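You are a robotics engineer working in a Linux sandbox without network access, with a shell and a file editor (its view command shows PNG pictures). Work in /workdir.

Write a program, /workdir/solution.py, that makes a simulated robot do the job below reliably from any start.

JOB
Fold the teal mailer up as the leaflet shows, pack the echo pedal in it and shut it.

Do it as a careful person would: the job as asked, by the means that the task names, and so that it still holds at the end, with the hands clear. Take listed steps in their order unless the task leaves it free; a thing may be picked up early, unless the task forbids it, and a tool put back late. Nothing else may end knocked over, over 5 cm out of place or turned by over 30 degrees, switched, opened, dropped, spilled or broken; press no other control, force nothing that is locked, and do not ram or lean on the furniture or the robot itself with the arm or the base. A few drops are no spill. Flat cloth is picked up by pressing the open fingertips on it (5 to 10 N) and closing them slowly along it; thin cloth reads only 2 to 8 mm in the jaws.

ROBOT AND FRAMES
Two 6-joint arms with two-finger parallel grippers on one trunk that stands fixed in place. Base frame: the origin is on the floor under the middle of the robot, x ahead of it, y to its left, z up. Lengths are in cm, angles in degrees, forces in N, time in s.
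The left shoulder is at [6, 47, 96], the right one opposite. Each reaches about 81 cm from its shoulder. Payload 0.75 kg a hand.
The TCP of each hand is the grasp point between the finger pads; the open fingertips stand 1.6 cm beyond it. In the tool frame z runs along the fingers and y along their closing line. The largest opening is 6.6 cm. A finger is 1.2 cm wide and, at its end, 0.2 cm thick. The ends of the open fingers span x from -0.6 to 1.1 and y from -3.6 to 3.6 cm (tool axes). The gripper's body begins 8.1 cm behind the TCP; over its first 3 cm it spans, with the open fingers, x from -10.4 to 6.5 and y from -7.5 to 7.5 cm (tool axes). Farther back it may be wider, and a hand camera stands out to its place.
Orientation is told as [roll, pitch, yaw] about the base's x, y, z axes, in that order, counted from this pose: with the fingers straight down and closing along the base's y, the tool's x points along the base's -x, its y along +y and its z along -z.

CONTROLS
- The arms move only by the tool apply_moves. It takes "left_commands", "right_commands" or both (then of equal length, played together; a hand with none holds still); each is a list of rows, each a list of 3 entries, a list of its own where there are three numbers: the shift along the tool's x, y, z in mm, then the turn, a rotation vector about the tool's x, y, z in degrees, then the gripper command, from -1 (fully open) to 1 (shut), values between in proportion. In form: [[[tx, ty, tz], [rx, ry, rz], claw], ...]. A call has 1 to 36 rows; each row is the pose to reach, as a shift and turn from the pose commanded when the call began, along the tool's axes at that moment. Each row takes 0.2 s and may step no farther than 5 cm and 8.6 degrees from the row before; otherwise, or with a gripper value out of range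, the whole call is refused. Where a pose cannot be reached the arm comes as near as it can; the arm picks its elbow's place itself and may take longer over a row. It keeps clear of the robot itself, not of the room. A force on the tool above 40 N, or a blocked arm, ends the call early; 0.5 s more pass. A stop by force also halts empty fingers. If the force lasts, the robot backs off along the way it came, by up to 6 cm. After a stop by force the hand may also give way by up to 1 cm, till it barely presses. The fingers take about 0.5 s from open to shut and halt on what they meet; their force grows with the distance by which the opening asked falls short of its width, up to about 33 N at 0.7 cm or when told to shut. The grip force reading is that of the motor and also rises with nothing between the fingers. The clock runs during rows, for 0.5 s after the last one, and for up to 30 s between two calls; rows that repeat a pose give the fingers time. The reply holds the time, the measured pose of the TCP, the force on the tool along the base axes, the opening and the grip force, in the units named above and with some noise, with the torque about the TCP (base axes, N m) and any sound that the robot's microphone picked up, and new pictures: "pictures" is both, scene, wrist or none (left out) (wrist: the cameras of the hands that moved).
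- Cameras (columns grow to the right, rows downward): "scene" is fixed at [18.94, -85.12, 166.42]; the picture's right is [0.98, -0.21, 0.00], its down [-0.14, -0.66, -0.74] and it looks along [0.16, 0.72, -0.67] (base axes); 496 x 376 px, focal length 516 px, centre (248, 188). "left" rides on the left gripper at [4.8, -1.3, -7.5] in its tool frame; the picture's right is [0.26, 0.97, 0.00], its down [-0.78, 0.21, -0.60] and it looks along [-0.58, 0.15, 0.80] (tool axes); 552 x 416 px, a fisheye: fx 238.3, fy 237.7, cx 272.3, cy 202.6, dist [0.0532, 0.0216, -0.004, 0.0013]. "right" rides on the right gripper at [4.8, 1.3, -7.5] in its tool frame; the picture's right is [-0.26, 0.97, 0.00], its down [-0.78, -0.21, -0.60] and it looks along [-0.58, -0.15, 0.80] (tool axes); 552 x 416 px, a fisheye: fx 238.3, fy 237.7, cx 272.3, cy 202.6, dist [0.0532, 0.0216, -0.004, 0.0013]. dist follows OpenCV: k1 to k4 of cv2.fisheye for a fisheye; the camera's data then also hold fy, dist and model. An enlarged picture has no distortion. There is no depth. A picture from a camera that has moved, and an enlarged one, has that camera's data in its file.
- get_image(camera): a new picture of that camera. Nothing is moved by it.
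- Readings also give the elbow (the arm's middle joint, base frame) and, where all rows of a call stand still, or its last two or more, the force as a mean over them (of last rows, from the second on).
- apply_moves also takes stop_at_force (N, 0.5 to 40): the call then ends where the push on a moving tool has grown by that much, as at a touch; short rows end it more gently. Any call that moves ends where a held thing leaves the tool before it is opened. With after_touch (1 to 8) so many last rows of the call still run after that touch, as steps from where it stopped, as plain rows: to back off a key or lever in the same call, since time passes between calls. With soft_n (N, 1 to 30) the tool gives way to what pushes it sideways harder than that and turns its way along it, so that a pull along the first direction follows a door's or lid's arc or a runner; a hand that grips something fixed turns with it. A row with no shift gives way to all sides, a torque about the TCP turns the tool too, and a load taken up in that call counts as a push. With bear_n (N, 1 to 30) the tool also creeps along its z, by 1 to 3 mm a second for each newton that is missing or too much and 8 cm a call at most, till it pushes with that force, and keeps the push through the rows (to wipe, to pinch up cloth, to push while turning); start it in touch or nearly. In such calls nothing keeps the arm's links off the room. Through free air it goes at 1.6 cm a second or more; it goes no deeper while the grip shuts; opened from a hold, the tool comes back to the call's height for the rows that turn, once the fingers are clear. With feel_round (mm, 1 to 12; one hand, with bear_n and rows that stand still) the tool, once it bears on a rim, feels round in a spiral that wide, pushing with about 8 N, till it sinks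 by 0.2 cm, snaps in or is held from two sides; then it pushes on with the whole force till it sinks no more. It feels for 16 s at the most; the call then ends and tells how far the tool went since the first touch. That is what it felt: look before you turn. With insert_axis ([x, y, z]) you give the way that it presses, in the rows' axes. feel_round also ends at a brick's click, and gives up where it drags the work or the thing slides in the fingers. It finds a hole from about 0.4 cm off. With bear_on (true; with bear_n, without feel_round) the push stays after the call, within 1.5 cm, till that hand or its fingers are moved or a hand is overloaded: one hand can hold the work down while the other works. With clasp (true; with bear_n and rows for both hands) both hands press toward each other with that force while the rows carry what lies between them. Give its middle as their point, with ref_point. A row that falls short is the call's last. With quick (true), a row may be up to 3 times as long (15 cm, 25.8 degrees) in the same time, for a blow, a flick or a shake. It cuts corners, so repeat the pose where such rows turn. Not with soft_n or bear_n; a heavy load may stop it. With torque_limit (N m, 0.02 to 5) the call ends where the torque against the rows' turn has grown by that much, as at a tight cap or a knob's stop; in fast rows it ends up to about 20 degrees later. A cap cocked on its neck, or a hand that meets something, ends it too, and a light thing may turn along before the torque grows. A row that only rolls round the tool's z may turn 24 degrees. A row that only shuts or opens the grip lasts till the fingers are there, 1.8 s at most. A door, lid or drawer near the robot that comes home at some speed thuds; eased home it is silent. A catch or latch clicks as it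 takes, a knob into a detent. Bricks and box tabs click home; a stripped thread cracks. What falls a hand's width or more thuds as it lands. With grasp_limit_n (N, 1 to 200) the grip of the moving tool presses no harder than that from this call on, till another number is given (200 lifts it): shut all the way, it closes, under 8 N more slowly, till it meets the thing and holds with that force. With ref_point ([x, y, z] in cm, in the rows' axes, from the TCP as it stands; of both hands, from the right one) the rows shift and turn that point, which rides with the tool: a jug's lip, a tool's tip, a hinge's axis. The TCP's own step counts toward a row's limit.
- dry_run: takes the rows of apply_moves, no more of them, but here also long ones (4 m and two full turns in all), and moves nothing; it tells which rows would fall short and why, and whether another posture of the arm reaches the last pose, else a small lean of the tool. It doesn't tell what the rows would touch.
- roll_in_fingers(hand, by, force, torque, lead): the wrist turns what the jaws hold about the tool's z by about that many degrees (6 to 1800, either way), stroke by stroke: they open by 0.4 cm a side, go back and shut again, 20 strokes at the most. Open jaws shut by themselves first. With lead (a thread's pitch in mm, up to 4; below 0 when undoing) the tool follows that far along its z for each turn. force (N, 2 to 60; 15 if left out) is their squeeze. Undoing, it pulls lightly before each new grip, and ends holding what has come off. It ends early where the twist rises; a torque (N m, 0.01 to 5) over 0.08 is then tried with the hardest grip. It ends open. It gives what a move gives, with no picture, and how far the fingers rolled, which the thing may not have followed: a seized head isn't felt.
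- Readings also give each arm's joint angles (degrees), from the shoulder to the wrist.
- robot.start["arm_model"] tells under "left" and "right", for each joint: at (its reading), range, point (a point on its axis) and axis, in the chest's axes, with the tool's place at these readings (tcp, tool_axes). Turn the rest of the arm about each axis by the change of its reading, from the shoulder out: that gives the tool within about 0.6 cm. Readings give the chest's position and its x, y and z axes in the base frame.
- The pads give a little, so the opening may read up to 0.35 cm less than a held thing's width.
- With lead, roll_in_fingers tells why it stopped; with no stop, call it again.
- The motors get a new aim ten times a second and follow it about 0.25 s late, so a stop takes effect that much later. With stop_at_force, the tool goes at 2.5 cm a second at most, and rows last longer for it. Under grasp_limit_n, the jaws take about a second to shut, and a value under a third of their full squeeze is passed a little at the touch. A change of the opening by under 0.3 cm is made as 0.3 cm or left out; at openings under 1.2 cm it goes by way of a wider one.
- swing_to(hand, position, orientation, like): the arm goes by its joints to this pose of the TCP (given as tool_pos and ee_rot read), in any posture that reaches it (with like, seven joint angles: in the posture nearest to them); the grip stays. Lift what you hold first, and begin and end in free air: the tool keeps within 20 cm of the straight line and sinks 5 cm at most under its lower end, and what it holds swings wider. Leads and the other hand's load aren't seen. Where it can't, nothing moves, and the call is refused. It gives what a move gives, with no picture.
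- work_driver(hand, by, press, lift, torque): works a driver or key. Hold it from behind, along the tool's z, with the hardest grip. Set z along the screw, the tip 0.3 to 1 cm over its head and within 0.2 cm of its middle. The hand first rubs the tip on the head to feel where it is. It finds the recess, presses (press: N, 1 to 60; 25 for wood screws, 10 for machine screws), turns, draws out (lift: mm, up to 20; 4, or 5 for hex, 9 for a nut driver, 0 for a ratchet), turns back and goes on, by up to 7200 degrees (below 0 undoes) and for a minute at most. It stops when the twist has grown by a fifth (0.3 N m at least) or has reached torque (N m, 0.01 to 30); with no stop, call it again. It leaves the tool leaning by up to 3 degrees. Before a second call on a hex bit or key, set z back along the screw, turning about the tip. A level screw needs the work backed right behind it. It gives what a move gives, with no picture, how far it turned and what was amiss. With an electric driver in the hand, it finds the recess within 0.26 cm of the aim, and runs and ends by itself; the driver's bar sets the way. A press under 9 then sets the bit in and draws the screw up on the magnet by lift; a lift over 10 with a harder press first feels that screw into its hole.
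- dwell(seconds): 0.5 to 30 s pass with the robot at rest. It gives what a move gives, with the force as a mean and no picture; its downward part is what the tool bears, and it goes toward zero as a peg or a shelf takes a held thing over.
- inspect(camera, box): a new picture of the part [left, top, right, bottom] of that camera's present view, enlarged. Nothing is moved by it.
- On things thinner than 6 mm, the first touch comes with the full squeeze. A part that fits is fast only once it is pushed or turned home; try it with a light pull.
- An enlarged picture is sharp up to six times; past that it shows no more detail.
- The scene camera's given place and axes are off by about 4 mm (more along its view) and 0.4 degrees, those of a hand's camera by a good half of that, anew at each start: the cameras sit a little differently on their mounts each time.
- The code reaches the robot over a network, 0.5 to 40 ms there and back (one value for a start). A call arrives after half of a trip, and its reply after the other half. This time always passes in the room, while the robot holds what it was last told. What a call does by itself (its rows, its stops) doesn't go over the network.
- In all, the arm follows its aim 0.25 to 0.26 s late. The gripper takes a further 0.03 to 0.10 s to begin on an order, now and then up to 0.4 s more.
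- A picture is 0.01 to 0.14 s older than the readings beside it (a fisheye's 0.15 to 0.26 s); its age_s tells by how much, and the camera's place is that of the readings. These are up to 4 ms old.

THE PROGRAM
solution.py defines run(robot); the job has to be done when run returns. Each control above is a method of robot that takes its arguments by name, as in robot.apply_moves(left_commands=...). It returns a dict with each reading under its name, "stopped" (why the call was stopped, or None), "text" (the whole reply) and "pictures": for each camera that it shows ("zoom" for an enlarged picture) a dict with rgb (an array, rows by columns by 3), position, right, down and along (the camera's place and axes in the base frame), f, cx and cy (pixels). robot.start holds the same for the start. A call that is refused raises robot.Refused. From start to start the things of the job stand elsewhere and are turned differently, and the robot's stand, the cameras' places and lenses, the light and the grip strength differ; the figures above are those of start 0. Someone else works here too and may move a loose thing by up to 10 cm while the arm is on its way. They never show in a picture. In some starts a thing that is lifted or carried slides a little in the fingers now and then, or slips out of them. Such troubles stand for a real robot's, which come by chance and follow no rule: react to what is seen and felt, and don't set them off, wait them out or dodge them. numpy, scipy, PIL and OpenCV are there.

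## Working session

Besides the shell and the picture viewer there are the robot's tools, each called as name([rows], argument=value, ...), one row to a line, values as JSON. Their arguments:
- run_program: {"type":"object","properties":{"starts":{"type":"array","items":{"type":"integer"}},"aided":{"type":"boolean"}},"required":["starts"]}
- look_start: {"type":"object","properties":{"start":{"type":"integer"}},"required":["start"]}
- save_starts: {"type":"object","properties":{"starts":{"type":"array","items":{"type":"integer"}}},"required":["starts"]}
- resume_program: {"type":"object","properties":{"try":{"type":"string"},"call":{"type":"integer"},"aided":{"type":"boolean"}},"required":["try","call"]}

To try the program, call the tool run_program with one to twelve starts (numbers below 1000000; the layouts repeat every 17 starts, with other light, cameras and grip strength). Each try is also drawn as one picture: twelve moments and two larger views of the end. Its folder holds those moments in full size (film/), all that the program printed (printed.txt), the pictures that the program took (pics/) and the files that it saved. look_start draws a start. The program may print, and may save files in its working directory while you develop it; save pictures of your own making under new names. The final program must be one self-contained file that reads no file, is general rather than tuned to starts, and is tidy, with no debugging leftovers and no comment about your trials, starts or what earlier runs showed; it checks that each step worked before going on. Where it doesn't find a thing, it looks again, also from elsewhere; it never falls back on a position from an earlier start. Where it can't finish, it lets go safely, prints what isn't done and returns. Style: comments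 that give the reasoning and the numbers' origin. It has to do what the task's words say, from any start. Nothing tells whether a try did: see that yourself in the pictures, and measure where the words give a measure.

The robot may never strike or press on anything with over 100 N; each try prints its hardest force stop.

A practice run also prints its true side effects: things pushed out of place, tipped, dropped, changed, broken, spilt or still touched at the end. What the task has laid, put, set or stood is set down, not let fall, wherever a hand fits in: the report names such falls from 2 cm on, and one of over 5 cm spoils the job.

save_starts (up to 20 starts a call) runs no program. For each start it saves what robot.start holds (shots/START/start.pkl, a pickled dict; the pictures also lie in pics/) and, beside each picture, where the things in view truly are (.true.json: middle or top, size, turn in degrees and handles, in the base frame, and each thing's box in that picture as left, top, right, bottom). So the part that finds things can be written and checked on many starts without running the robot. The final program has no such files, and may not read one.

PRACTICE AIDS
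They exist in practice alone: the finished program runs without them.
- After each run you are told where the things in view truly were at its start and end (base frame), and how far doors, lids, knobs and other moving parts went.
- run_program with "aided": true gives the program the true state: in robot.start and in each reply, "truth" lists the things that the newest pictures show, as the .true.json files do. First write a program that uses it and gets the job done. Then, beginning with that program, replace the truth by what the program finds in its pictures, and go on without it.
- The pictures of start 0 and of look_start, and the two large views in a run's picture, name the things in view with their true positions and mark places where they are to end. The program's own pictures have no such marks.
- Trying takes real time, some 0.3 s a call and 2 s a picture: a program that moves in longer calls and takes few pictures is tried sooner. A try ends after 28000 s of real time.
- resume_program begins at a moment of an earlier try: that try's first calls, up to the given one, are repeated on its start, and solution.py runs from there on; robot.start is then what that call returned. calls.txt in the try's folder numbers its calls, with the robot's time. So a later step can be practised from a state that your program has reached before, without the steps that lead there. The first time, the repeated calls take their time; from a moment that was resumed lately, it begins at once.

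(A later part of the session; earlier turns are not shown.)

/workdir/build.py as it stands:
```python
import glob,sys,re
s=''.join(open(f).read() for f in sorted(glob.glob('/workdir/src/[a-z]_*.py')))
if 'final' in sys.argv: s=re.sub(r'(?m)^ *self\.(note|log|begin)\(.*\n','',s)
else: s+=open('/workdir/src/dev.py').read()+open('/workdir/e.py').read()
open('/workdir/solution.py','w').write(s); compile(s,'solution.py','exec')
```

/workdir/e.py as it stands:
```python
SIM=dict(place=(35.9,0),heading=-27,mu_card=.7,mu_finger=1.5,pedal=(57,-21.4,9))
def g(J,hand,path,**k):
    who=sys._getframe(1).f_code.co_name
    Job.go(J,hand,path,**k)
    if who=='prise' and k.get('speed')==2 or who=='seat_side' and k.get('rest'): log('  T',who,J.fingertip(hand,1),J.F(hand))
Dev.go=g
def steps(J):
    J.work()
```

```bash
cd /workdir && python3 build.py final && cp solution.py /tmp/final_050.py && rm -rf /tmp/src_050 && cp -r src /tmp/src_050 && wc -l solution.py && awk 'length>121' solution.py | wc -l && grep -nE "self\.(note|log|begin)|truth|open\(|pickle|run 0|trial|start [0-9]" solution.py; sed -n 1,440p solution.py
```

```text
1601 solution.py
0
"""Fold the teal mailer up as the leaflet shows, pack the echo pedal in it and shut it.

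The leaflet's order: front and back wall up, their four ears in, the side walls up and rolled over the ears till their
tabs sit in the base's slots, the lid's wings and tuck flap bent, the lid shut with all three inside. The pedal goes in
as soon as the tray is locked, before wings and flap stand over it.

The card springs back and two hands can't hold all of it, so each fold is overbent till it rests upright by itself.
After every step a jointed model of the mailer is fitted to the cameras' pictures, and the next step is picked from
what that shows. So a step that failed is done again, and a thing that someone has moved is found again.

Lengths are in cm, angles in degrees, forces in N and times in s.
"""
import collections
import itertools
import re

import cv2
import numpy as np
from scipy.optimize import least_squares
from scipy.spatial.transform import Rotation

HANDS = ("left", "right")
SIDE = {"left": 1, "right": -1}
OTHER = {"left": "right", "right": "left"}
UP = np.array([0.0, 0.0, 1.0])
TRIES = 4   # how often a thing is tried before the job is given up


class GiveUp(Exception):
    """The job can't be finished; the text says what could not be done."""


class Interrupted(Exception):
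    """A step was broken off; the hands have to get clear, and a new look tells how things stand."""


# ----------------------------------------------------------------------------- geometry

def rot(vector):
    """Rotation matrix of a rotation vector in degrees."""
    return cv2.Rodrigues(np.radians(np.array(vector, float)))[0]


def rotvec(matrix):
    return Rotation.from_matrix(matrix).as_rotvec(degrees=True)


def between(a, b, share):
    """The axes that lie that share of the way from axes a to axes b."""
    return a @ rot(share * rotvec(a.T @ b))


def unit(vector):
    vector = np.array(vector, float)
    return vector / (np.linalg.norm(vector, axis=-1, keepdims=True) + 1e-12)


def cos(degrees):
    return np.cos(np.radians(degrees))


def sin(degrees):
    return np.sin(np.radians(degrees))


def wrap(degrees, period=360.0):
    return (degrees + period / 2) % period - period / 2


def inside(polygon, points):
    """Which of the 2-D points lie in the polygon (even-odd rule)."""
    a, b = polygon, np.roll(polygon, -1, 0)
    x, y = points[:, :1], points[:, 1:2]
    cut = (b[:, 0] - a[:, 0]) * (y - a[:, 1]) / (b[:, 1] - a[:, 1] + 1e-12) + a[:, 0]
    return (((a[:, 1] > y) != (b[:, 1] > y)) & (x < cut)).sum(1) % 2 == 1


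# ----------------------------------------------------------------------------- arms

# Link sizes and joint ranges as robot.start["arm_model"] gives them; the upper arm is cranked by 6 cm.
UPPER_ARM, FOREARM, WRIST_TO_TCP = np.array([6.0, 0.0, 30.0]), 30.0, 19.96
LOWEST, HIGHEST = np.array([[-175, -104, 2, -175, -105, -175], [175, 70, 178, 175, 126, 175]])
DOWN = np.diag([-1.0, 1.0, -1.0])                        # tool axes at roll = pitch = yaw = 0
FLANGE = np.array([[0.0, 0, 1], [0, 1, 0], [-1, 0, 0]])  # tool axes in the last link's frame
# From the robot's description: the point midway between the fingertips (tool frame) and the largest opening.
TIP, MAX_OPEN = np.array([0.25, 0.0, 1.6]), 6.6
# A joint stops short of its command by its friction, and it sags. Both are measured in degrees, as the command against
# the reading in free air, coming from either side. At the shoulder both grow with the weight it bears (per N m).
FRICTION, FRICTION_PER_LOAD = np.array([0.14, 0.62, 0.45, 0.25, 0.25, 0.2]), np.array([0, 0.074, 0, 0, 0, 0])
SAG, SAG_PER_LOAD = np.array([0.0, 0.33, 0.18, 0.0, 0.1, 0.0]), np.array([0, 0.14, 0, 0, 0, 0])
# N m per degree, from the force readings against how far the command lies beyond what the tool touches.
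STIFFNESS = np.array([2.5, 4.0, 6.5, 1.25, 2.3, 0.3])
NO_PUSH = np.zeros(3)


class Arm:
    """One arm's kinematics. A pose is the fingertips' place and the tool's axes as they truly are, not as they read."""

    def __init__(self, hand, reply):
        self.hand, self.side = hand, SIDE[hand]
        self.shoulder = np.round(np.array(reply["chest position"]) + reply["arm_model"][hand]["point"][1], 1)
        self.offset = np.zeros(6)   # true joint angle minus its reading; the calibration finds it
        self.mount = np.zeros(6)    # likewise the camera's shift and turn on its mount, in tool axes
        self.read(reply)
        # Rows count from the commanded pose, which no reading tells, so it is kept track of here.
        self.command, self.sure = (self.tcp, self.axes, MAX_OPEN), False
        # The pose, opening and push with which the last path ended.
        self.goal, self.push = self.pose() + (self.width,), NO_PUSH

    def read(self, reply):
        self.tcp = np.array(reply[self.hand + "_tool_pos"], float)
        self.axes = Rotation.from_euler("xyz", reply[self.hand + "_ee_rot"], degrees=True).as_matrix() @ DOWN
        self.joints = np.delete(np.array(reply[self.hand + "_joint angles"], float), 2)   # the third of seven is fixed
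        self.width = reply[self.hand + "_gripper_width"]

    def chain(self, q):
        """TCP, tool axes, and each joint's point and axis at the joint angles q."""
        s = self.side
        local = np.array([(0, 0, -s), (0, 1, 0), (0, 1, 0), (-s, 0, 0), (0, 1, 0), (-s, 0, 0)])
        links = {1: UPPER_ARM, 3: (FOREARM, 0, 0), 5: (WRIST_TO_TCP, 0, 0)}
        p, frame, points, axes = self.shoulder, np.eye(3), [], []
        for j, angle in enumerate(q - (0, 0, 90, 0, 0, 0)):
            points.append(p)
            axes.append(frame @ local[j])
            frame = frame @ rot(angle * local[j])
            p = p + frame @ links.get(j, (0, 0, 0))
        return p, frame @ FLANGE, np.array(points), np.array(axes)

    def jacobian(self, q, point):
        """Shift of a point that rides with the tool, and the tool's turn, per degree of each joint."""
        _, _, points, axes = self.chain(q)
        return np.vstack([np.radians(np.cross(axes, point - points)).T, axes.T])

    def load(self, q):
        """The arm's weight about the shoulder (N m), guessing 0.8 kg at the elbow, 0.7 at the wrist, 0.6 in the hand."""
        p, axes, points, joint_axes = self.chain(q)
        moment = np.array([0.8, 0.7, 0.6]) @ (np.array([points[2], points[4], p - 11 * axes[:, 2]]) - self.shoulder)
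        return -0.0981 * np.cross(joint_axes[1], moment)[2]

    def sag(self, q):
        return SAG + SAG_PER_LOAD * self.load(q)

    def solve(self, tip, axes):
        """Joint angles (elbow up) that put the fingertips there, and how far the wrist is short of full stretch."""
        wrist = tip - axes @ TIP - WRIST_TO_TCP * axes[:, 2] - self.shoulder
        upper, crank = np.linalg.norm(UPPER_ARM), np.degrees(np.arctan2(UPPER_ARM[0], UPPER_ARM[2]))
        slack = upper + FOREARM - np.linalg.norm(wrist)
        d = upper + FOREARM - max(slack, 0.2)
        heading = np.degrees(np.arctan2(wrist[1], wrist[0]))
        rise = np.degrees(np.arctan2(wrist[2], np.hypot(wrist[0], wrist[1])))
        lift = 90 - crank - rise - np.degrees(np.arccos((upper ** 2 + d ** 2 - FOREARM ** 2) / (2 * upper * d)))
        elbow = 180 + crank - np.degrees(np.arccos((upper ** 2 + FOREARM ** 2 - d ** 2) / (2 * upper * FOREARM)))
        forearm = rot((0, 0, heading)) @ rot((0, lift + elbow - 90, 0))
        a, b, c = Rotation.from_matrix(forearm.T @ axes @ FLANGE.T).as_euler("XYX", degrees=True)
        # The rolls are counted so that a pose just beyond their upper end doesn't come out at the lower one.
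        rolls = wrap(-self.side * np.array([a, c]) - 15) + 15
        return np.array([-self.side * heading, lift, elbow, rolls[0], b, rolls[1]]), slack

    def spare(self, tip, axes):
        """How far a pose is from full stretch, a straight wrist and the joints' ends, each as a share of the margin
        that leaves room for leads, pushes and offsets. From 1 on the pose is comfortable."""
        q, slack = self.solve(tip, axes)
        return min(slack / 2.5, (q[4] - 10) / 15, *np.minimum(q - LOWEST, HIGHEST - q) / (10, 8, 5, 30, 10, 20))

    def correction(self, joints):
        """The rigid motion (turn, shift) that takes the tool as read to the tool as it truly is."""
        p, axes = self.chain(joints)[:2]
        true_p, true_axes = self.chain(joints + self.offset)[:2]
        turn = true_axes @ axes.T
        return turn, true_p - turn @ p

    def pose(self):
        turn, shift = self.correction(self.joints)
        return turn @ (self.tcp + self.axes @ TIP) + shift, turn @ self.axes

    def stopped(self, opening):
        """After a stop the robot holds the arm where it is: the command is the reading less most of the sag. That is
        right only to within the joints' friction, till the next swing sets it anew."""
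        q = self.solve(self.tcp + self.axes @ TIP, self.axes)[0]
        self.command, self.sure = self.chain(q - 0.8 * self.sag(q))[:2] + (opening,), False
        self.goal, self.push = self.pose() + (opening,), NO_PUSH

    def commands(self, rows, rest):
        """TCP commands for these rows. Each joint is led by its friction while it moves, and by as much as it gives
        under the push that is asked for (0.573 turns N cm per degree into N m per radian)."""
        q = np.array([self.solve(tip, axes)[0] for tip, axes, _, _ in rows])
        give = np.array([0.573 * self.jacobian(a, row[0])[:3].T @ row[3] / STIFFNESS for a, row in zip(q, rows)])
        load = np.array([[self.load(a)] for a in q[1:]])
        # The way that each joint moves, as a soft sign; a growing push moves it a little, into the card and the pads.
        lead = np.tanh(np.diff(q + 0.15 * give, axis=0) / 0.05) * (FRICTION + FRICTION_PER_LOAD * load)
        aims = q[1:] + give[1:] - self.offset - SAG - SAG_PER_LOAD * load
        # The last lead is kept till the joints have arrived and then dropped, or they would creep on past the goal.
        aims = np.vstack([aims + lead] + [aims[-1] + lead[-1]] * rest + [aims[-1]])
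        aims = np.clip(aims, LOWEST + 0.5, HIGHEST - 0.5)
        widths = [row[2] for row in rows[1:]] + [rows[-1][2]] * (rest + 1)
        return [self.chain(aim)[:2] + (width,) for aim, width in zip(aims, widths)]


class Hands:
    """Plays paths on one or both arms. A path's entry is (fingertips' place, tool axes, opening, push)."""

    def __init__(self, robot):
        self.robot = robot
        self.arms = {hand: Arm(hand, robot.start) for hand in HANDS}
        self.reply, self.clicks = robot.start, 0

    def __getitem__(self, hand):
        return self.arms[hand]

    def take(self, reply):
        self.reply = reply
        self.clicks += (reply.get("heard") or "").count("click")
        for arm in self.arms.values():
            arm.read(reply)

    def swing(self, hand, tip, axes):
        """Go by swing_to, after which the commanded pose is known exactly."""
        arm = self[hand]
        q = arm.solve(tip, axes)[0]
        q = np.clip(q - arm.offset - arm.sag(q), LOWEST + 1, HIGHEST - 1)
        p, told = arm.chain(q)[:2]
        angles = Rotation.from_matrix(told @ DOWN).as_euler("xyz", degrees=True)
        self.take(self.robot.swing_to(hand=hand, position=p.tolist(), orientation=angles.tolist(),
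                                      like=np.insert(q, 2, 0).tolist()))
        arm.command, arm.sure = (p, told, arm.command[2]), True
        arm.goal, arm.push = (tip, axes, arm.goal[2]), NO_PUSH

    def play(self, paths, speed=12.0, turn_speed=35.0, rest=1, carrying=False):
        """Play the hands' paths together, in calls of 36 rows at most; rest is the number of rows to settle in."""
        rows = self.spread(paths, 0.2 * speed, 0.2 * turn_speed)   # a row takes 0.2 s
        queue = {hand: self[hand].commands(rows[hand], rest) for hand in paths}
        goals = {hand: rows[hand][-1] if hand in paths else arm.goal + (arm.push,) for hand, arm in self.arms.items()}
        while any(queue.values()):
            told = {hand: arm.command for hand, arm in self.arms.items()}
            queue = within_limits(told, queue)
            count = len(next(iter(queue.values())))
            done = min(count, 36)
            self.take(self.robot.apply_moves(**{hand + "_commands": [as_row(told[hand], c) for c in commands[:done]]
                                                for hand, commands in queue.items()}))
            if why := self.reply["stopped"]:
                number = re.search(r"row (\d+)", why)
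                done = int(number[1]) if number else done
                # A stop resets the command of a hand that held still, too.
                queue = {hand: queue.get(hand, [told[hand]] * count) for hand in HANDS}
                for hand, arm in self.arms.items():
                    arm.stopped(queue[hand][done - 1][2])
                # Card that slides out from between loose fingers also ends a call; that is no reason to break off.
                if carrying or "left the tool" not in why:
                    raise Interrupted(why)
                done = max(min(done, count - 1), 1)
            else:
                for hand, commands in queue.items():
                    self[hand].command = commands[done - 1]
                    self[hand].sure &= f"{hand} hand out of reach" not in self.reply["text"]
            queue = {hand: commands[done:] for hand, commands in queue.items()}
        for hand, goal in goals.items():
            self[hand].goal, self[hand].push = goal[:3], goal[3]

    def spread(self, paths, step, turn_step):
        """Fill the paths in with rows no farther apart than step and turn_step. The jaws make 2.5 cm in a row's time,
        and a push is let grow by 6 N a row."""
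        rows = {hand: [self[hand].goal + (self[hand].push,)] for hand in paths}
        for entries in zip(*paths.values()):
            legs = {hand: (rows[hand][-1], entry) for hand, entry in zip(paths, entries)}
            count = max(max(np.linalg.norm(b[0] - a[0]) / step, np.linalg.norm(rotvec(a[1].T @ b[1])) / turn_step,
                            abs(b[2] - a[2]) / 2.5, np.linalg.norm(b[3] - a[3]) / 6, 1) for a, b in legs.values())
            count = int(np.ceil(count - 1e-6))
            for hand, (a, b) in legs.items():
                rows[hand] += [(a[0] + f * (b[0] - a[0]), between(a[1], b[1], f), a[2] + f * (b[2] - a[2]),
                                a[3] + f * (b[3] - a[3])) for f in np.arange(1, count + 1) / count]
        return rows


def as_row(origin, command):
    """A command (TCP, axes, opening) in the form that apply_moves takes, counted from the command before the call."""
    (p0, axes0, _), (p, axes, opening) = origin, command
    claw = float(np.clip(1 - 2 * opening / MAX_OPEN, -1, 1))
    return [(10 * axes0.T @ (p - p0)).tolist(), rotvec(axes0.T @ axes).tolist(), claw]


def within_limits(told, queue):
    """Split any row that would step farther than a row may (5 cm, 8.6 degrees)."""
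    result, last = {hand: [] for hand in queue}, [told[hand] for hand in queue]
    for row in zip(*queue.values()):
        count = int(np.ceil(max(max(np.linalg.norm(b[0] - a[0]) / 4.9, np.linalg.norm(rotvec(a[1].T @ b[1])) / 8.5, 1)
                                for a, b in zip(last, row))))
        for hand, a, b in zip(queue, last, row):
            result[hand] += [(a[0] + f * (b[0] - a[0]), between(a[1], b[1], f), b[2])
                             for f in np.arange(1, count + 1) / count]
        last = row
    return result


# ----------------------------------------------------------------------------- the mailer

# All of the blank's sizes are measured on rectified pictures of it. In the mailer's frame u runs from the base's middle
# toward the lid, v to the left, and the height counts from the table.
CARD = 0.3   # its thickness
TOWARD_LID = {"back": 1, "front": -1}
SIDE_WALL = ("outer", "top", "inner")   # the three panels of a rolled wall


class Panel:
    """A stiff piece of the blank: its outline when flat, and the crease by which it hangs on its parent."""

    def __init__(self, parent, outline, pivot, axis):
        self.parent, self.outline = parent, np.array(outline, float)
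        self.pivot, self.axis = np.array([*pivot, CARD / 2]), np.array([*axis, 0.0])


def cutting_pattern():
    """The blank's panels by name, each one after its parent."""
    def mirrored(half, axis):
        other = np.array(half, float)[::-1]
        other[:, axis] *= -1
        return np.vstack([half, other])

    front = [(-5.9, 9.55), (-11.38, 9.55), (-11.38, 1.0), (-10.7, 0.7), (-10.4, 0.1)]
    flap = [(22.88, 8.27), (25.6, 8.27), (26.44, 8.1), (27.15, 7.62), (27.63, 6.9), (27.8, 6.07)]
    panels = {
        "base": Panel(None, mirrored([(-5.9, 9.83), (5.9, 9.83)], 1), (0, 0), (1, 0)),
        "front": Panel("base", mirrored(front, 1), (-5.9, 0), (0, 1)),
        "back": Panel("base", mirrored([(5.9, 9.55), (11.39, 9.55)], 1), (5.9, 0), (0, -1)),
        "lid": Panel("back", mirrored([(11.39, 8.75), (22.9, 8.75)], 1), (11.39, 0), (0, -1)),
        "flap": Panel("lid", mirrored(flap, 1), (22.88, 0), (0, -1))}
    ear = np.array([(6.2, 9.49), (6.2, 14.6), (6.6, 15.0), (9.6, 15.0), (10.98, 12.5), (11.2, 9.49)])
    wing = [(11.7, 8.7), (11.8, 9.45), (12.25, 10.25), (12.95, 11.0), (13.8, 11.66), (15.05, 12.52), (16.45, 13.33),
            (20.6, 13.33), (22.2, 8.7)]
    inner = mirrored([(5.62, 16.02), (5.35, 21.33), (4.2, 21.33), (4.05, 21.6), (2.15, 21.6), (2.0, 21.33)], 0)
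    for hand, s in SIDE.items():
        for name, parent, outline, crease in (
                ("outer", "base", mirrored([(6.05, 9.83), (6.05, 15.34)], 0), 9.83),
                ("top", hand + " outer", mirrored([(5.65, 15.34), (5.62, 16.02)], 0), 15.34),
                ("inner", hand + " top", inner, 16.02),
                ("front ear", "front", ear * (-1, 1), 9.49),
                ("back ear", "back", ear, 9.49),
                ("wing", "lid", wing, 8.7)):
            panels[f"{hand} {name}"] = Panel(parent, np.array(outline) * (1, s), (0, s * crease), (s, 0))
    return panels


PANELS = cutting_pattern()
NAMES = list(PANELS)
CREASES = NAMES[1:]   # a crease goes by the name of the panel that hangs on it


def creases_to_base(name):
    return [] if name == "base" else [name] + creases_to_base(PANELS[name].parent)


def edge_points(step=0.4):
    """Points along the flat blank's cut edges and creases: panel number, place, direction along, direction outward,
    and whether it is the crease on which that panel hangs."""
    found = []
    for k, panel in enumerate(PANELS.values()):
        for a, b in zip(panel.outline, np.roll(panel.outline, -1, 0)):
            t, count = unit(b - a), max(1, round(np.linalg.norm(b - a) / step))
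            n = np.array([t[1], -t[0]])
            n = -n if inside(panel.outline, ((a + b) / 2 + 0.02 * n)[None])[0] else n
            points = a + (np.arange(count)[:, None] + 0.5) / count * (b - a)
            touching = {name: inside(other.outline, points + 0.08 * n) for name, other in PANELS.items()}
            crease = touching.get(panel.parent, np.zeros(count, bool))
            found += [(k, [*points[i], CARD / 2], [*t, 0], [*n, 0], crease[i])
                      for i in np.flatnonzero(crease | ~np.any(list(touching.values()), 0))]
    return map(np.array, zip(*found))


def pattern_map():
    """The flat blank as a raster of panel numbers (-1 beside it and in the four slots), 60 cm square, 20 dots a cm."""
    raster = np.full((1200, 1200), -1, np.int16)
    slot = np.array([(1.95, 8.95), (4.3, 8.95), (4.3, 9.55), (1.95, 9.55)])
    outlines = [(k, panel.outline) for k, panel in enumerate(PANELS.values())]
    for k, outline in outlines + [(-1, slot * signs) for signs in itertools.product((1, -1), repeat=2)]:
        cv2.fillPoly(raster, [np.round(16 * ((outline + 30) * 20 - 0.5)).astype(np.int32)], k, shift=4)
    return raster


def panel_at(u, v):
    return PATTERN[tuple(np.clip((x + 30) * 20, 0, len(PATTERN) - 1).astype(np.intp) for x in (v, u))]


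PATTERN = pattern_map()
EDGE_PANEL, EDGE_PLACE, EDGE_ALONG, EDGE_OUT, EDGE_CREASE = edge_points()
PARENT = np.array([NAMES.index(panel.parent or "base") for panel in PANELS.values()])
# MOVED_BY[panel, crease]: whether folding that crease moves that panel.
MOVED_BY = np.array([[crease in creases_to_base(name) for crease in CREASES] for name in NAMES])


class Mailer:
    """Where the mailer lies, and how far each crease is folded (0 flat, 90 as in the finished box)."""

    def __init__(self, place, heading, angles=None):
        self.place, self.heading = np.array(place, float), float(heading)
        self.angles = dict(angles or dict.fromkeys(CREASES, 0.0))

    def folded(self, angles):
        return Mailer(self.place, self.heading, {**self.angles, **angles})

    def rolled(self, hand):
        """Whether that side wall stands upright with its inner wall turned down, to within 10 degrees a crease."""
        outer, top, inner = (self.angles[f"{hand} {part}"] for part in SIDE_WALL)
        return outer > 80 and top + inner > 160

    def lid_up(self):
        """Whether the lid is still in line with the back wall. Once lowered it rests at 50 degrees or more."""
        return self.angles["lid"] < 25

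    def lid_down(self):
        """Whether the lid lies level to within 8 degrees, which it does only with the tuck flap inside to hold it."""
        return self.angles["back"] + self.angles["lid"] > 172

    @property
    def axes(self):
        return rot((0, 0, self.heading))

    def world(self, point):
        return self.place + np.asarray(point, float) @ self.axes.T

    def local(self, point):
        return (np.asarray(point, float) - self.place) @ self.axes

    def frames(self):
        """For each panel, the turn and shift that take it from the flat pattern to the base frame."""
        frames = {"base": (self.axes, self.place)}
        for name in CREASES:
            panel = PANELS[name]
            turn, shift = frames[panel.parent]
            fold = rot(panel.axis * self.angles[name])
            frames[name] = turn @ fold, shift + turn @ (panel.pivot - fold @ panel.pivot)
        return frames

    def point(self, name, flat):
        """Where a point (u, v, height) of the flat panel now is."""
        turn, shift = self.frames()[name]
        return shift + turn @ np.array(flat, float)


# ----------------------------------------------------------------------------- seeing the mailer

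def sample(image, pixels):
```

run_program(starts=[20444,20481,20518,20555,20592,20629,20666,20703,20740,20777,20814,20851])

```text
start 20444: the program ran to its end; ended at 667 s after 373 calls; force stops 0; side effects: none; picture: runs/050_start20444/film.png
truly, at the start (base frame, cm): teal mailer middle [31.6, -4.0, 74.1], turned -71.0 degrees; echo pedal middle [60.5, -25.0, 76.1], turned 32.0 degrees; teal mailer inside top [32.0, -3.8, 74.3], turned -71.0 degrees; teal mailer left outer wall middle [27.5, 7.9, 74.1], turned to -0.0 degrees (shut 90.0, open 0.0); teal mailer right inner wall middle [37.7, -21.7, 74.1], turned to 0.0 degrees (shut 90.0, open 0.0); teal mailer left wall top middle [26.5, 10.9, 74.1], turned to 0.0 degrees (shut 90.0, open 0.0); teal mailer left front ear middle [19.6, 4.7, 74.1], turned to -0.0 degrees (shut 90.0, open 0.0); teal mailer left back ear middle [35.7, 10.2, 74.1], turned to 0.0 degrees (shut 90.0, open 0.0); teal mailer left inner wall middle [25.5, 13.7, 74.1], turned to 0.0 degrees (shut 90.0, open 0.0); teal mailer front wall middle [23.4, -6.8, 74.1], turned to 0.0 degrees (shut 90.0, open 0.0); teal mailer back wall middle [39.8, -1.2, 74.1], turned to -0.0 degrees (shut 90.0, open 0.0); teal mailer right wall top middle [36.7, -18.8, 74.1], turned to 0.0 degrees (shut 90.0, open 0.0); teal mailer right outer wall middle [35.7, -15.9, 74.1], turned to -0.0 degrees (shut 90.0, open 0.0); teal mailer left lid wing middle [44.4, 11.8, 74.1], turned to 0.0 degrees (shut 90.0, open 0.0); teal mailer right back ear middle [43.6, -12.6, 74.1], turned to 0.0 degrees (shut 90.0, open 0.0); teal mailer lid middle [47.8, 1.6, 74.1], turned to -0.0 degrees (shut 90.0, open 0.0)
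truly, at the end (base frame, cm): teal mailer right wall top middle [35.0, -7.6, 79.6], turned to 92.6 degrees (shut 90.0, open 0.0); teal mailer left wall top middle [35.8, 11.5, 79.7], turned to 89.1 degrees (shut 90.0, open 0.0); teal mailer right lid wing middle [35.0, -6.8, 77.4], turned to 89.2 degrees (shut 90.0, open 0.0); teal mailer right outer wall middle [35.0, -7.9, 76.9], turned to 89.5 degrees (shut 90.0, open 0.0); teal mailer left lid wing middle [35.8, 10.7, 77.4], turned to 90.0 degrees (shut 90.0, open 0.0); teal mailer left outer wall middle [35.9, 11.8, 76.9], turned to 89.5 degrees (shut 90.0, open 0.0); teal mailer right inner wall middle [35.0, -7.2, 76.9], turned to 86.6 degrees (shut 90.0, open 0.0); teal mailer left inner wall middle [35.8, 11.1, 77.0], turned to 90.2 degrees (shut 90.0, open 0.0); teal mailer lid middle [35.5, 2.0, 79.4], turned to 90.9 degrees (shut 90.0, open 0.0); teal mailer front wall middle [29.5, 2.2, 76.9], turned to 89.0 degrees (shut 90.0, open 0.0); teal mailer tuck flap middle [29.8, 2.2, 76.8], turned to 88.6 degrees (shut 90.0, open 0.0); teal mailer back wall middle [41.3, 1.7, 76.9], turned to 91.4 degrees (shut 90.0, open 0.0); mailer leaflet middle [74.1, 5.3, 87.3], turned -95.0 degrees
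truly, parts that move: teal mailer left outer wall turns from 90 (shut) to 0 (open) degrees: -0 at the start, -0.1 to 90.4 on the way, 89.5 at the end; teal mailer right inner wall turns from 90 (shut) to 0 (open) degrees: 0 at the start, 0 to 109.8 on the way, 86.6 at the end; teal mailer left wall top turns from 90 (shut) to 0 (open) degrees: 0 at the start, 0 to 98.8 on the way, 89.1 at the end; teal mailer left front ear turns from 90 (shut) to 0 (open) degrees: -0 at the start, -23.4 to 147.2 on the way, 89.5 at the end; teal mailer left back ear turns from 90 (shut) to 0 (open) degrees: 0 at the start, -23.6 to 153.8 on the way, 89.5 at the end; teal mailer left inner wall turns from 90 (shut) to 0 (open) degrees: 0 at the start, 0 to 110 on the way, 90.2 at the end; teal mailer front wall turns from 90 (shut) to 0 (open) degrees: 0 at the start, -0.3 to 143.5 on the way, 89 at the end; teal mailer back wall turns from 90 (shut) to 0 (open) degrees: -0 at the start, -0 to 145 on the way, 91.4 at the end
The pedal is packed and the mailer is shut.

start 20481: the program ran to its end; ended at 644 s after 363 calls; force stops 0; side effects: none; picture: runs/050_start20481/film.png
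truly, at the start (base frame, cm): teal mailer middle [29.5, -0.3, 74.1], turned -74.0 degrees; echo pedal middle [52.4, -23.7, 76.1], turned 79.0 degrees; teal mailer inside top [29.9, -0.2, 74.3], turned -74.0 degrees; teal mailer right inner wall middle [34.7, -18.3, 74.1], turned to 0.0 degrees (shut 90.0, open 0.0); teal mailer left back ear middle [34.4, 13.7, 74.1], turned to 0.0 degrees (shut 90.0, open 0.0); teal mailer left outer wall middle [26.1, 11.8, 74.1], turned to -0.0 degrees (shut 90.0, open 0.0); teal mailer right wall top middle [33.9, -15.4, 74.1], turned to 0.0 degrees (shut 90.0, open 0.0); teal mailer left wall top middle [25.2, 14.7, 74.1], turned to 0.0 degrees (shut 90.0, open 0.0); teal mailer back wall middle [37.9, 2.1, 74.1], turned to -0.0 degrees (shut 90.0, open 0.0); teal mailer left lid wing middle [43.2, 14.8, 74.1], turned to 0.0 degrees (shut 90.0, open 0.0); teal mailer left inner wall middle [24.4, 17.7, 74.1], turned to 0.0 degrees (shut 90.0, open 0.0); teal mailer right back ear middle [41.1, -9.6, 74.1], turned to 0.0 degrees (shut 90.0, open 0.0); teal mailer right outer wall middle [33.0, -12.4, 74.1], turned to -0.0 degrees (shut 90.0, open 0.0); teal mailer lid middle [46.0, 4.4, 74.1], turned to -0.0 degrees (shut 90.0, open 0.0); teal mailer left front ear middle [18.0, 8.9, 74.1], turned to -0.0 degrees (shut 90.0, open 0.0); teal mailer right lid wing middle [49.1, -5.8, 74.1], turned to 0.0 degrees (shut 90.0, open 0.0)
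truly, at the end (base frame, cm): teal mailer right wall top middle [34.3, -6.4, 79.6], turned to 93.0 degrees (shut 90.0, open 0.0); teal mailer left wall top middle [36.1, 12.5, 79.7], turned to 86.5 degrees (shut 90.0, open 0.0); teal mailer right lid wing middle [34.4, -5.7, 77.4], turned to 88.9 degrees (shut 90.0, open 0.0); teal mailer left lid wing middle [36.0, 11.7, 77.4], turned to 91.4 degrees (shut 90.0, open 0.0); teal mailer right outer wall middle [34.3, -6.8, 76.9], turned to 89.5 degrees (shut 90.0, open 0.0); teal mailer left outer wall middle [36.2, 12.8, 76.9], turned to 89.5 degrees (shut 90.0, open 0.0); teal mailer right inner wall middle [34.4, -6.1, 76.9], turned to 86.3 degrees (shut 90.0, open 0.0); teal mailer left inner wall middle [36.1, 12.1, 77.0], turned to 92.7 degrees (shut 90.0, open 0.0); teal mailer lid middle [35.3, 3.0, 79.4], turned to 90.9 degrees (shut 90.0, open 0.0); teal mailer front wall middle [29.3, 3.6, 76.9], turned to 89.0 degrees (shut 90.0, open 0.0); teal mailer tuck flap middle [29.6, 3.6, 76.8], turned to 88.7 degrees (shut 90.0, open 0.0); teal mailer back wall middle [41.0, 2.5, 76.9], turned to 91.4 degrees (shut 90.0, open 0.0); mailer leaflet middle [76.0, 11.8, 87.3], turned -80.0 degrees
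truly, parts that move: teal mailer right inner wall turns from 90 (shut) to 0 (open) degrees: 0 at the start, -0.1 to 109.1 on the way, 86.3 at the end; teal mailer left back ear turns from 90 (shut) to 0 (open) degrees: 0 at the start, -19.6 to 153.6 on the way, 89.5 at the end; teal mailer left outer wall turns from 90 (shut) to 0 (open) degrees: -0 at the start, -0.1 to 90.5 on the way, 89.5 at the end; teal mailer right wall top turns from 90 (shut) to 0 (open) degrees: 0 at the start, 0 to 96 on the way, 93 at the end; teal mailer left wall top turns from 90 (shut) to 0 (open) degrees: 0 at the start, 0 to 87.4 on the way, 86.5 at the end; teal mailer back wall turns from 90 (shut) to 0 (open) degrees: -0 at the start, -0 to 142.2 on the way, 91.4 at the end; teal mailer left lid wing turns from 90 (shut) to 0 (open) degrees: 0 at the start, 0 to 158.1 on the way, 91.4 at the end; teal mailer left inner wall turns from 90 (shut) to 0 (open) degrees: 0 at the start, 0 to 110.8 on the way, 92.7 at the end
The pedal is packed and the mailer is shut.

start 20518: the program ran to its end; ended at 662 s after 371 calls; force stops 0; side effects: none; picture: runs/050_start20518/film.png
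truly, at the start (base frame, cm): teal mailer middle [37.0, 1.3, 74.1], turned -120.0 degrees; echo pedal middle [64.0, -16.9, 76.1], turned -179.0 degrees; teal mailer inside top [37.3, 1.1, 74.3], turned -120.0 degrees; teal mailer front wall middle [29.5, 5.7, 74.1], turned to 0.0 degrees (shut 90.0, open 0.0); teal mailer left front ear middle [35.8, 16.0, 74.1], turned to -0.0 degrees (shut 90.0, open 0.0); teal mailer left outer wall middle [43.4, 12.1, 74.1], turned to -0.0 degrees (shut 90.0, open 0.0); teal mailer right back ear middle [38.2, -13.5, 74.1], turned to 0.0 degrees (shut 90.0, open 0.0); teal mailer left wall top middle [44.9, 14.8, 74.1], turned to 0.0 degrees (shut 90.0, open 0.0); teal mailer right inner wall middle [27.5, -14.8, 74.1], turned to 0.0 degrees (shut 90.0, open 0.0); teal mailer right wall top middle [29.0, -12.2, 74.1], turned to 0.0 degrees (shut 90.0, open 0.0); teal mailer right lid wing middle [46.5, -16.7, 74.1], turned to 0.0 degrees (shut 90.0, open 0.0); teal mailer back wall middle [44.4, -3.1, 74.1], turned to -0.0 degrees (shut 90.0, open 0.0); teal mailer left inner wall middle [46.5, 17.4, 74.1], turned to 0.0 degrees (shut 90.0, open 0.0); teal mailer right outer wall middle [30.6, -9.6, 74.1], turned to -0.0 degrees (shut 90.0, open 0.0); teal mailer right front ear middle [23.5, -4.8, 74.1], turned to -0.0 degrees (shut 90.0, open 0.0); teal mailer left back ear middle [50.5, 7.4, 74.1], turned to 0.0 degrees (shut 90.0, open 0.0)
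truly, at the end (base frame, cm): teal mailer right wall top middle [32.8, -7.3, 79.6], turned to 92.5 degrees (shut 90.0, open 0.0); teal mailer left wall top middle [34.0, 11.7, 79.7], turned to 89.7 degrees (shut 90.0, open 0.0); teal mailer right lid wing middle [32.8, -6.5, 77.4], turned to 89.0 degrees (shut 90.0, open 0.0); teal mailer right outer wall middle [32.8, -7.6, 76.9], turned to 89.5 degrees (shut 90.0, open 0.0); teal mailer left lid wing middle [33.9, 10.9, 77.4], turned to 89.7 degrees (shut 90.0, open 0.0); teal mailer right inner wall middle [32.9, -6.9, 76.9], turned to 86.8 degrees (shut 90.0, open 0.0); teal mailer left outer wall middle [34.0, 12.0, 76.9], turned to 89.5 degrees (shut 90.0, open 0.0); teal mailer left inner wall middle [34.0, 11.3, 77.0], turned to 89.6 degrees (shut 90.0, open 0.0); teal mailer lid middle [33.4, 2.2, 79.4], turned to 90.9 degrees (shut 90.0, open 0.0); teal mailer front wall middle [27.5, 2.6, 76.9], turned to 88.9 degrees (shut 90.0, open 0.0); teal mailer tuck flap middle [27.8, 2.5, 76.8], turned to 88.6 degrees (shut 90.0, open 0.0); teal mailer back wall middle [39.2, 1.8, 76.9], turned to 91.4 degrees (shut 90.0, open 0.0)
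truly, parts that move: teal mailer front wall turns from 90 (shut) to 0 (open) degrees: 0 at the start, -0.4 to 144.4 on the way, 88.9 at the end; teal mailer left front ear turns from 90 (shut) to 0 (open) degrees: -0 at the start, -23.7 to 149.1 on the way, 89.5 at the end; teal mailer left outer wall turns from 90 (shut) to 0 (open) degrees: -0 at the start, -0.1 to 90.5 on the way, 89.5 at the end; teal mailer right back ear turns from 90 (shut) to 0 (open) degrees: 0 at the start, -19.4 to 152 on the way, 89.5 at the end; teal mailer left wall top turns from 90 (shut) to 0 (open) degrees: 0 at the start, 0 to 97.9 on the way, 89.7 at the end; teal mailer right inner wall turns from 90 (shut) to 0 (open) degrees: 0 at the start, -0.1 to 110.8 on the way, 86.8 at the end; teal mailer right wall top turns from 90 (shut) to 0 (open) degrees: 0 at the start, 0 to 97.6 on the way, 92.5 at the end; teal mailer right lid wing turns from 90 (shut) to 0 (open) degrees: 0 at the start, 0 to 154.1 on the way, 89 at the end
The pedal is packed and the mailer is shut.

start 20555: the program ran to its end; ended at 652 s after 358 calls; force stops 0; side effects: none; picture: runs/050_start20555/film.png
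truly, at the start (base frame, cm): teal mailer middle [25.9, 6.5, 74.1], turned -87.0 degrees; echo pedal middle [53.1, -23.7, 76.1], turned -111.0 degrees; teal mailer inside top [26.3, 6.5, 74.3], turned -87.0 degrees; teal mailer left back ear middle [33.8, 19.0, 74.1], turned to 0.0 degrees (shut 90.0, open 0.0); teal mailer left outer wall middle [25.3, 19.1, 74.1], turned to -0.0 degrees (shut 90.0, open 0.0); teal mailer back wall middle [34.6, 7.0, 74.1], turned to -0.0 degrees (shut 90.0, open 0.0); teal mailer left wall top middle [25.2, 22.2, 74.1], turned to 0.0 degrees (shut 90.0, open 0.0); teal mailer left lid wing middle [42.7, 18.1, 74.1], turned to 0.0 degrees (shut 90.0, open 0.0); teal mailer left inner wall middle [25.0, 25.2, 74.1], turned to 0.0 degrees (shut 90.0, open 0.0); teal mailer lid middle [43.1, 7.4, 74.1], turned to -0.0 degrees (shut 90.0, open 0.0); teal mailer left front ear middle [16.8, 18.2, 74.1], turned to -0.0 degrees (shut 90.0, open 0.0); teal mailer front wall middle [17.3, 6.1, 74.1], turned to 0.0 degrees (shut 90.0, open 0.0); teal mailer right back ear middle [35.1, -5.1, 74.1], turned to 0.0 degrees (shut 90.0, open 0.0); teal mailer tuck flap middle [51.2, 7.8, 74.1], turned to -0.0 degrees (shut 90.0, open 0.0); teal mailer right outer wall middle [26.6, -6.1, 74.1], turned to -0.0 degrees (shut 90.0, open 0.0); teal mailer right lid wing middle [43.8, -3.3, 74.1], turned to 0.0 degrees (shut 90.0, open 0.0)
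truly, at the end (base frame, cm): teal mailer right wall top middle [33.2, -7.2, 79.6], turned to 92.4 degrees (shut 90.0, open 0.0); teal mailer left wall top middle [34.8, 11.8, 79.6], turned to 92.8 degrees (shut 90.0, open 0.0); teal mailer right lid wing middle [33.2, -6.4, 77.4], turned to 88.9 degrees (shut 90.0, open 0.0); teal mailer left lid wing middle [34.7, 11.0, 77.4], turned to 89.4 degrees (shut 90.0, open 0.0); teal mailer right outer wall middle [33.2, -7.5, 76.9], turned to 89.5 degrees (shut 90.0, open 0.0); teal mailer left outer wall middle [34.9, 12.1, 76.9], turned to 89.5 degrees (shut 90.0, open 0.0); teal mailer right inner wall middle [33.2, -6.8, 76.9], turned to 86.8 degrees (shut 90.0, open 0.0); teal mailer left inner wall middle [34.8, 11.4, 76.9], turned to 86.5 degrees (shut 90.0, open 0.0); teal mailer lid middle [34.0, 2.3, 79.4], turned to 90.9 degrees (shut 90.0, open 0.0); teal mailer front wall middle [28.1, 2.8, 76.9], turned to 88.9 degrees (shut 90.0, open 0.0); teal mailer tuck flap middle [28.4, 2.8, 76.8], turned to 88.7 degrees (shut 90.0, open 0.0); teal mailer back wall middle [39.8, 1.8, 76.9], turned to 91.4 degrees (shut 90.0, open 0.0); mailer leaflet middle [70.1, 9.4, 87.3], turned -90.0 degrees
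truly, parts that move: teal mailer left back ear turns from 90 (shut) to 0 (open) degrees: 0 at the start, -22.3 to 152.9 on the way, 89.5 at the end; teal mailer left outer wall turns from 90 (shut) to 0 (open) degrees: -0 at the start, -0.1 to 90.4 on the way, 89.5 at the end; teal mailer back wall turns from 90 (shut) to 0 (open) degrees: -0 at the start, -0 to 144.8 on the way, 91.4 at the end; teal mailer left wall top turns from 90 (shut) to 0 (open) degrees: 0 at the start, 0 to 98.8 on the way, 92.8 at the end; teal mailer left lid wing turns from 90 (shut) to 0 (open) degrees: 0 at the start, 0 to 154.6 on the way, 89.4 at the end; teal mailer left inner wall turns from 90 (shut) to 0 (open) degrees: 0 at the start, 0 to 109.6 on the way, 86.5 at the end; teal mailer lid turns from 90 (shut) to 0 (open) degrees: -0 at the start, -2.3 to 90.9 on the way, 90.9 at the end; teal mailer left front ear turns from 90 (shut) to 0 (open) degrees: -0 at the start, -23.8 to 148.6 on the way, 89.5 at the end
The pedal is packed and the mailer is shut.

start 20592: the program ran to its end; ended at 652 s after 371 calls; force stops 0; side effects: none; picture: runs/050_start20592/film.png
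truly, at the start (base frame, cm): teal mailer middle [34.3, 7.0, 74.1], turned -116.0 degrees; echo pedal middle [57.5, -24.1, 76.1], turned -72.0 degrees; teal mailer inside top [34.7, 6.8, 74.3], turned -116.0 degrees; teal mailer front wall middle [26.6, 10.8, 74.1], turned to 0.0 degrees (shut 90.0, open 0.0); teal mailer left front ear middle [32.1, 21.6, 74.1], turned to -0.0 degrees (shut 90.0, open 0.0); teal mailer left outer wall middle [40.0, 18.3, 74.1], turned to -0.0 degrees (shut 90.0, open 0.0); teal mailer left wall top middle [41.3, 21.0, 74.1], turned to 0.0 degrees (shut 90.0, open 0.0); teal mailer back wall middle [42.1, 3.1, 74.1], turned to -0.0 degrees (shut 90.0, open 0.0); teal mailer left inner wall middle [42.7, 23.8, 74.1], turned to 0.0 degrees (shut 90.0, open 0.0); teal mailer left back ear middle [47.4, 14.0, 74.1], turned to 0.0 degrees (shut 90.0, open 0.0); teal mailer right inner wall middle [26.0, -9.8, 74.1], turned to 0.0 degrees (shut 90.0, open 0.0); teal mailer right wall top middle [27.4, -7.0, 74.1], turned to 0.0 degrees (shut 90.0, open 0.0); teal mailer right back ear middle [36.6, -7.6, 74.1], turned to 0.0 degrees (shut 90.0, open 0.0); teal mailer right front ear middle [21.3, 0.0, 74.1], turned to -0.0 degrees (shut 90.0, open 0.0); teal mailer right outer wall middle [28.7, -4.3, 74.1], turned to -0.0 degrees (shut 90.0, open 0.0); teal mailer right lid wing middle [45.1, -10.3, 74.1], turned to 0.0 degrees (shut 90.0, open 0.0)
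truly, at the end (base frame, cm): teal mailer left wall top middle [35.3, 11.5, 79.7], turned to 89.8 degrees (shut 90.0, open 0.0); teal mailer right wall top middle [34.4, -7.5, 79.6], turned to 92.5 degrees (shut 90.0, open 0.0); teal mailer left lid wing middle [35.2, 10.6, 77.4], turned to 91.9 degrees (shut 90.0, open 0.0); teal mailer right lid wing middle [34.4, -6.7, 77.4], turned to 90.0 degrees (shut 90.0, open 0.0); teal mailer left outer wall middle [35.3, 11.9, 76.9], turned to 89.5 degrees (shut 90.0, open 0.0); teal mailer right outer wall middle [34.4, -7.8, 76.9], turned to 89.5 degrees (shut 90.0, open 0.0); teal mailer left inner wall middle [35.3, 11.2, 77.0], turned to 89.4 degrees (shut 90.0, open 0.0); teal mailer right inner wall middle [34.4, -7.1, 76.9], turned to 86.7 degrees (shut 90.0, open 0.0); teal mailer lid middle [34.9, 2.0, 79.4], turned to 90.9 degrees (shut 90.0, open 0.0); teal mailer front wall middle [28.9, 2.3, 76.9], turned to 89.0 degrees (shut 90.0, open 0.0); teal mailer tuck flap middle [29.2, 2.3, 76.8], turned to 88.6 degrees (shut 90.0, open 0.0); teal mailer back wall middle [40.7, 1.7, 76.9], turned to 91.4 degrees (shut 90.0, open 0.0)
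truly, parts that move: teal mailer front wall turns from 90 (shut) to 0 (open) degrees: 0 at the start, -0.1 to 143.8 on the way, 89 at the end; teal mailer left front ear turns from 90 (shut) to 0 (open) degrees: -0 at the start, -24.1 to 147.6 on the way, 89.5 at the end; teal mailer left outer wall turns from 90 (shut) to 0 (open) degrees: -0 at the start, -0.1 to 90.4 on the way, 89.5 at the end; teal mailer left wall top turns from 90 (shut) to 0 (open) degrees: 0 at the start, 0 to 97.9 on the way, 89.8 at the end; teal mailer back wall turns from 90 (shut) to 0 (open) degrees: -0 at the start, -0 to 144.8 on the way, 91.4 at the end; teal mailer left inner wall turns from 90 (shut) to 0 (open) degrees: 0 at the start, 0 to 110.7 on the way, 89.4 at the end; teal mailer left back ear turns from 90 (shut) to 0 (open) degrees: 0 at the start, -23.6 to 150.7 on the way, 89.5 at the end; teal mailer right inner wall turns from 90 (shut) to 0 (open) degrees: 0 at the start, -0.1 to 110.9 on the way, 86.7 at the end
The pedal is packed and the mailer is shut.

start 20629: the program ran to its end; ended at 661 s after 371 calls; force stops 0; side effects: none; picture: runs/050_start20629/film.png
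truly, at the start (base frame, cm): teal mailer middle [31.5, -6.5, 74.1], turned -61.0 degrees; echo pedal middle [52.9, -24.3, 76.1], turned 166.0 degrees; teal mailer inside top [31.8, -6.3, 74.3], turned -61.0 degrees; teal mailer left back ear middle [33.0, 8.2, 74.1], turned to 0.0 degrees (shut 90.0, open 0.0); teal mailer left lid wing middle [41.4, 11.3, 74.1], turned to 0.0 degrees (shut 90.0, open 0.0); teal mailer left outer wall middle [25.3, 4.5, 74.1], turned to -0.0 degrees (shut 90.0, open 0.0); teal mailer back wall middle [39.0, -2.3, 74.1], turned to -0.0 degrees (shut 90.0, open 0.0); teal mailer left wall top middle [23.8, 7.2, 74.1], turned to 0.0 degrees (shut 90.0, open 0.0); teal mailer right inner wall middle [40.6, -22.9, 74.1], turned to 0.0 degrees (shut 90.0, open 0.0); teal mailer lid middle [46.5, 1.8, 74.1], turned to -0.0 degrees (shut 90.0, open 0.0); teal mailer right front ear middle [29.9, -21.2, 74.1], turned to -0.0 degrees (shut 90.0, open 0.0); teal mailer left inner wall middle [22.4, 9.8, 74.1], turned to 0.0 degrees (shut 90.0, open 0.0); teal mailer right wall top middle [39.1, -20.2, 74.1], turned to 0.0 degrees (shut 90.0, open 0.0); teal mailer right outer wall middle [37.6, -17.5, 74.1], turned to -0.0 degrees (shut 90.0, open 0.0); teal mailer left front ear middle [18.1, -0.1, 74.1], turned to -0.0 degrees (shut 90.0, open 0.0); teal mailer tuck flap middle [53.5, 5.8, 74.1], turned to -0.0 degrees (shut 90.0, open 0.0)
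truly, at the end (base frame, cm): teal mailer right wall top middle [34.8, -7.4, 79.6], turned to 92.8 degrees (shut 90.0, open 0.0); teal mailer left wall top middle [35.8, 11.6, 79.7], turned to 89.1 degrees (shut 90.0, open 0.0); teal mailer right lid wing middle [34.8, -6.6, 77.4], turned to 89.6 degrees (shut 90.0, open 0.0); teal mailer right outer wall middle [34.8, -7.7, 76.9], turned to 89.5 degrees (shut 90.0, open 0.0); teal mailer left lid wing middle [35.7, 10.8, 77.4], turned to 88.9 degrees (shut 90.0, open 0.0); teal mailer right inner wall middle [34.8, -7.0, 76.9], turned to 86.5 degrees (shut 90.0, open 0.0); teal mailer left outer wall middle [35.8, 12.0, 76.9], turned to 89.5 degrees (shut 90.0, open 0.0); teal mailer left inner wall middle [35.8, 11.2, 77.0], turned to 90.1 degrees (shut 90.0, open 0.0); teal mailer lid middle [35.3, 2.1, 79.4], turned to 90.9 degrees (shut 90.0, open 0.0); teal mailer front wall middle [29.4, 2.4, 76.9], turned to 88.9 degrees (shut 90.0, open 0.0); teal mailer tuck flap middle [29.7, 2.4, 76.8], turned to 88.6 degrees (shut 90.0, open 0.0); teal mailer back wall middle [41.1, 1.8, 76.9], turned to 91.4 degrees (shut 90.0, open 0.0); mailer leaflet middle [74.8, 12.5, 87.3], turned -86.0 degrees
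truly, parts that move: teal mailer left back ear turns from 90 (shut) to 0 (open) degrees: 0 at the start, -20.8 to 150.2 on the way, 89.5 at the end; teal mailer left lid wing turns from 90 (shut) to 0 (open) degrees: 0 at the start, 0 to 151.8 on the way, 88.9 at the end; teal mailer left outer wall turns from 90 (shut) to 0 (open) degrees: -0 at the start, -0.1 to 90.5 on the way, 89.5 at the end; teal mailer back wall turns from 90 (shut) to 0 (open) degrees: -0 at the start, -0 to 143.2 on the way, 91.4 at the end; teal mailer left wall top turns from 90 (shut) to 0 (open) degrees: 0 at the start, 0 to 97 on the way, 89.1 at the end; teal mailer right inner wall turns from 90 (shut) to 0 (open) degrees: 0 at the start, -0.1 to 108.6 on the way, 86.5 at the end; teal mailer lid turns from 90 (shut) to 0 (open) degrees: -0 at the start, -1.9 to 90.9 on the way, 90.9 at the end; teal mailer right front ear turns from 90 (shut) to 0 (open) degrees: -0 at the start, -15.4 to 153.3 on the way, 89.5 at the end
The pedal is packed and the mailer is shut.

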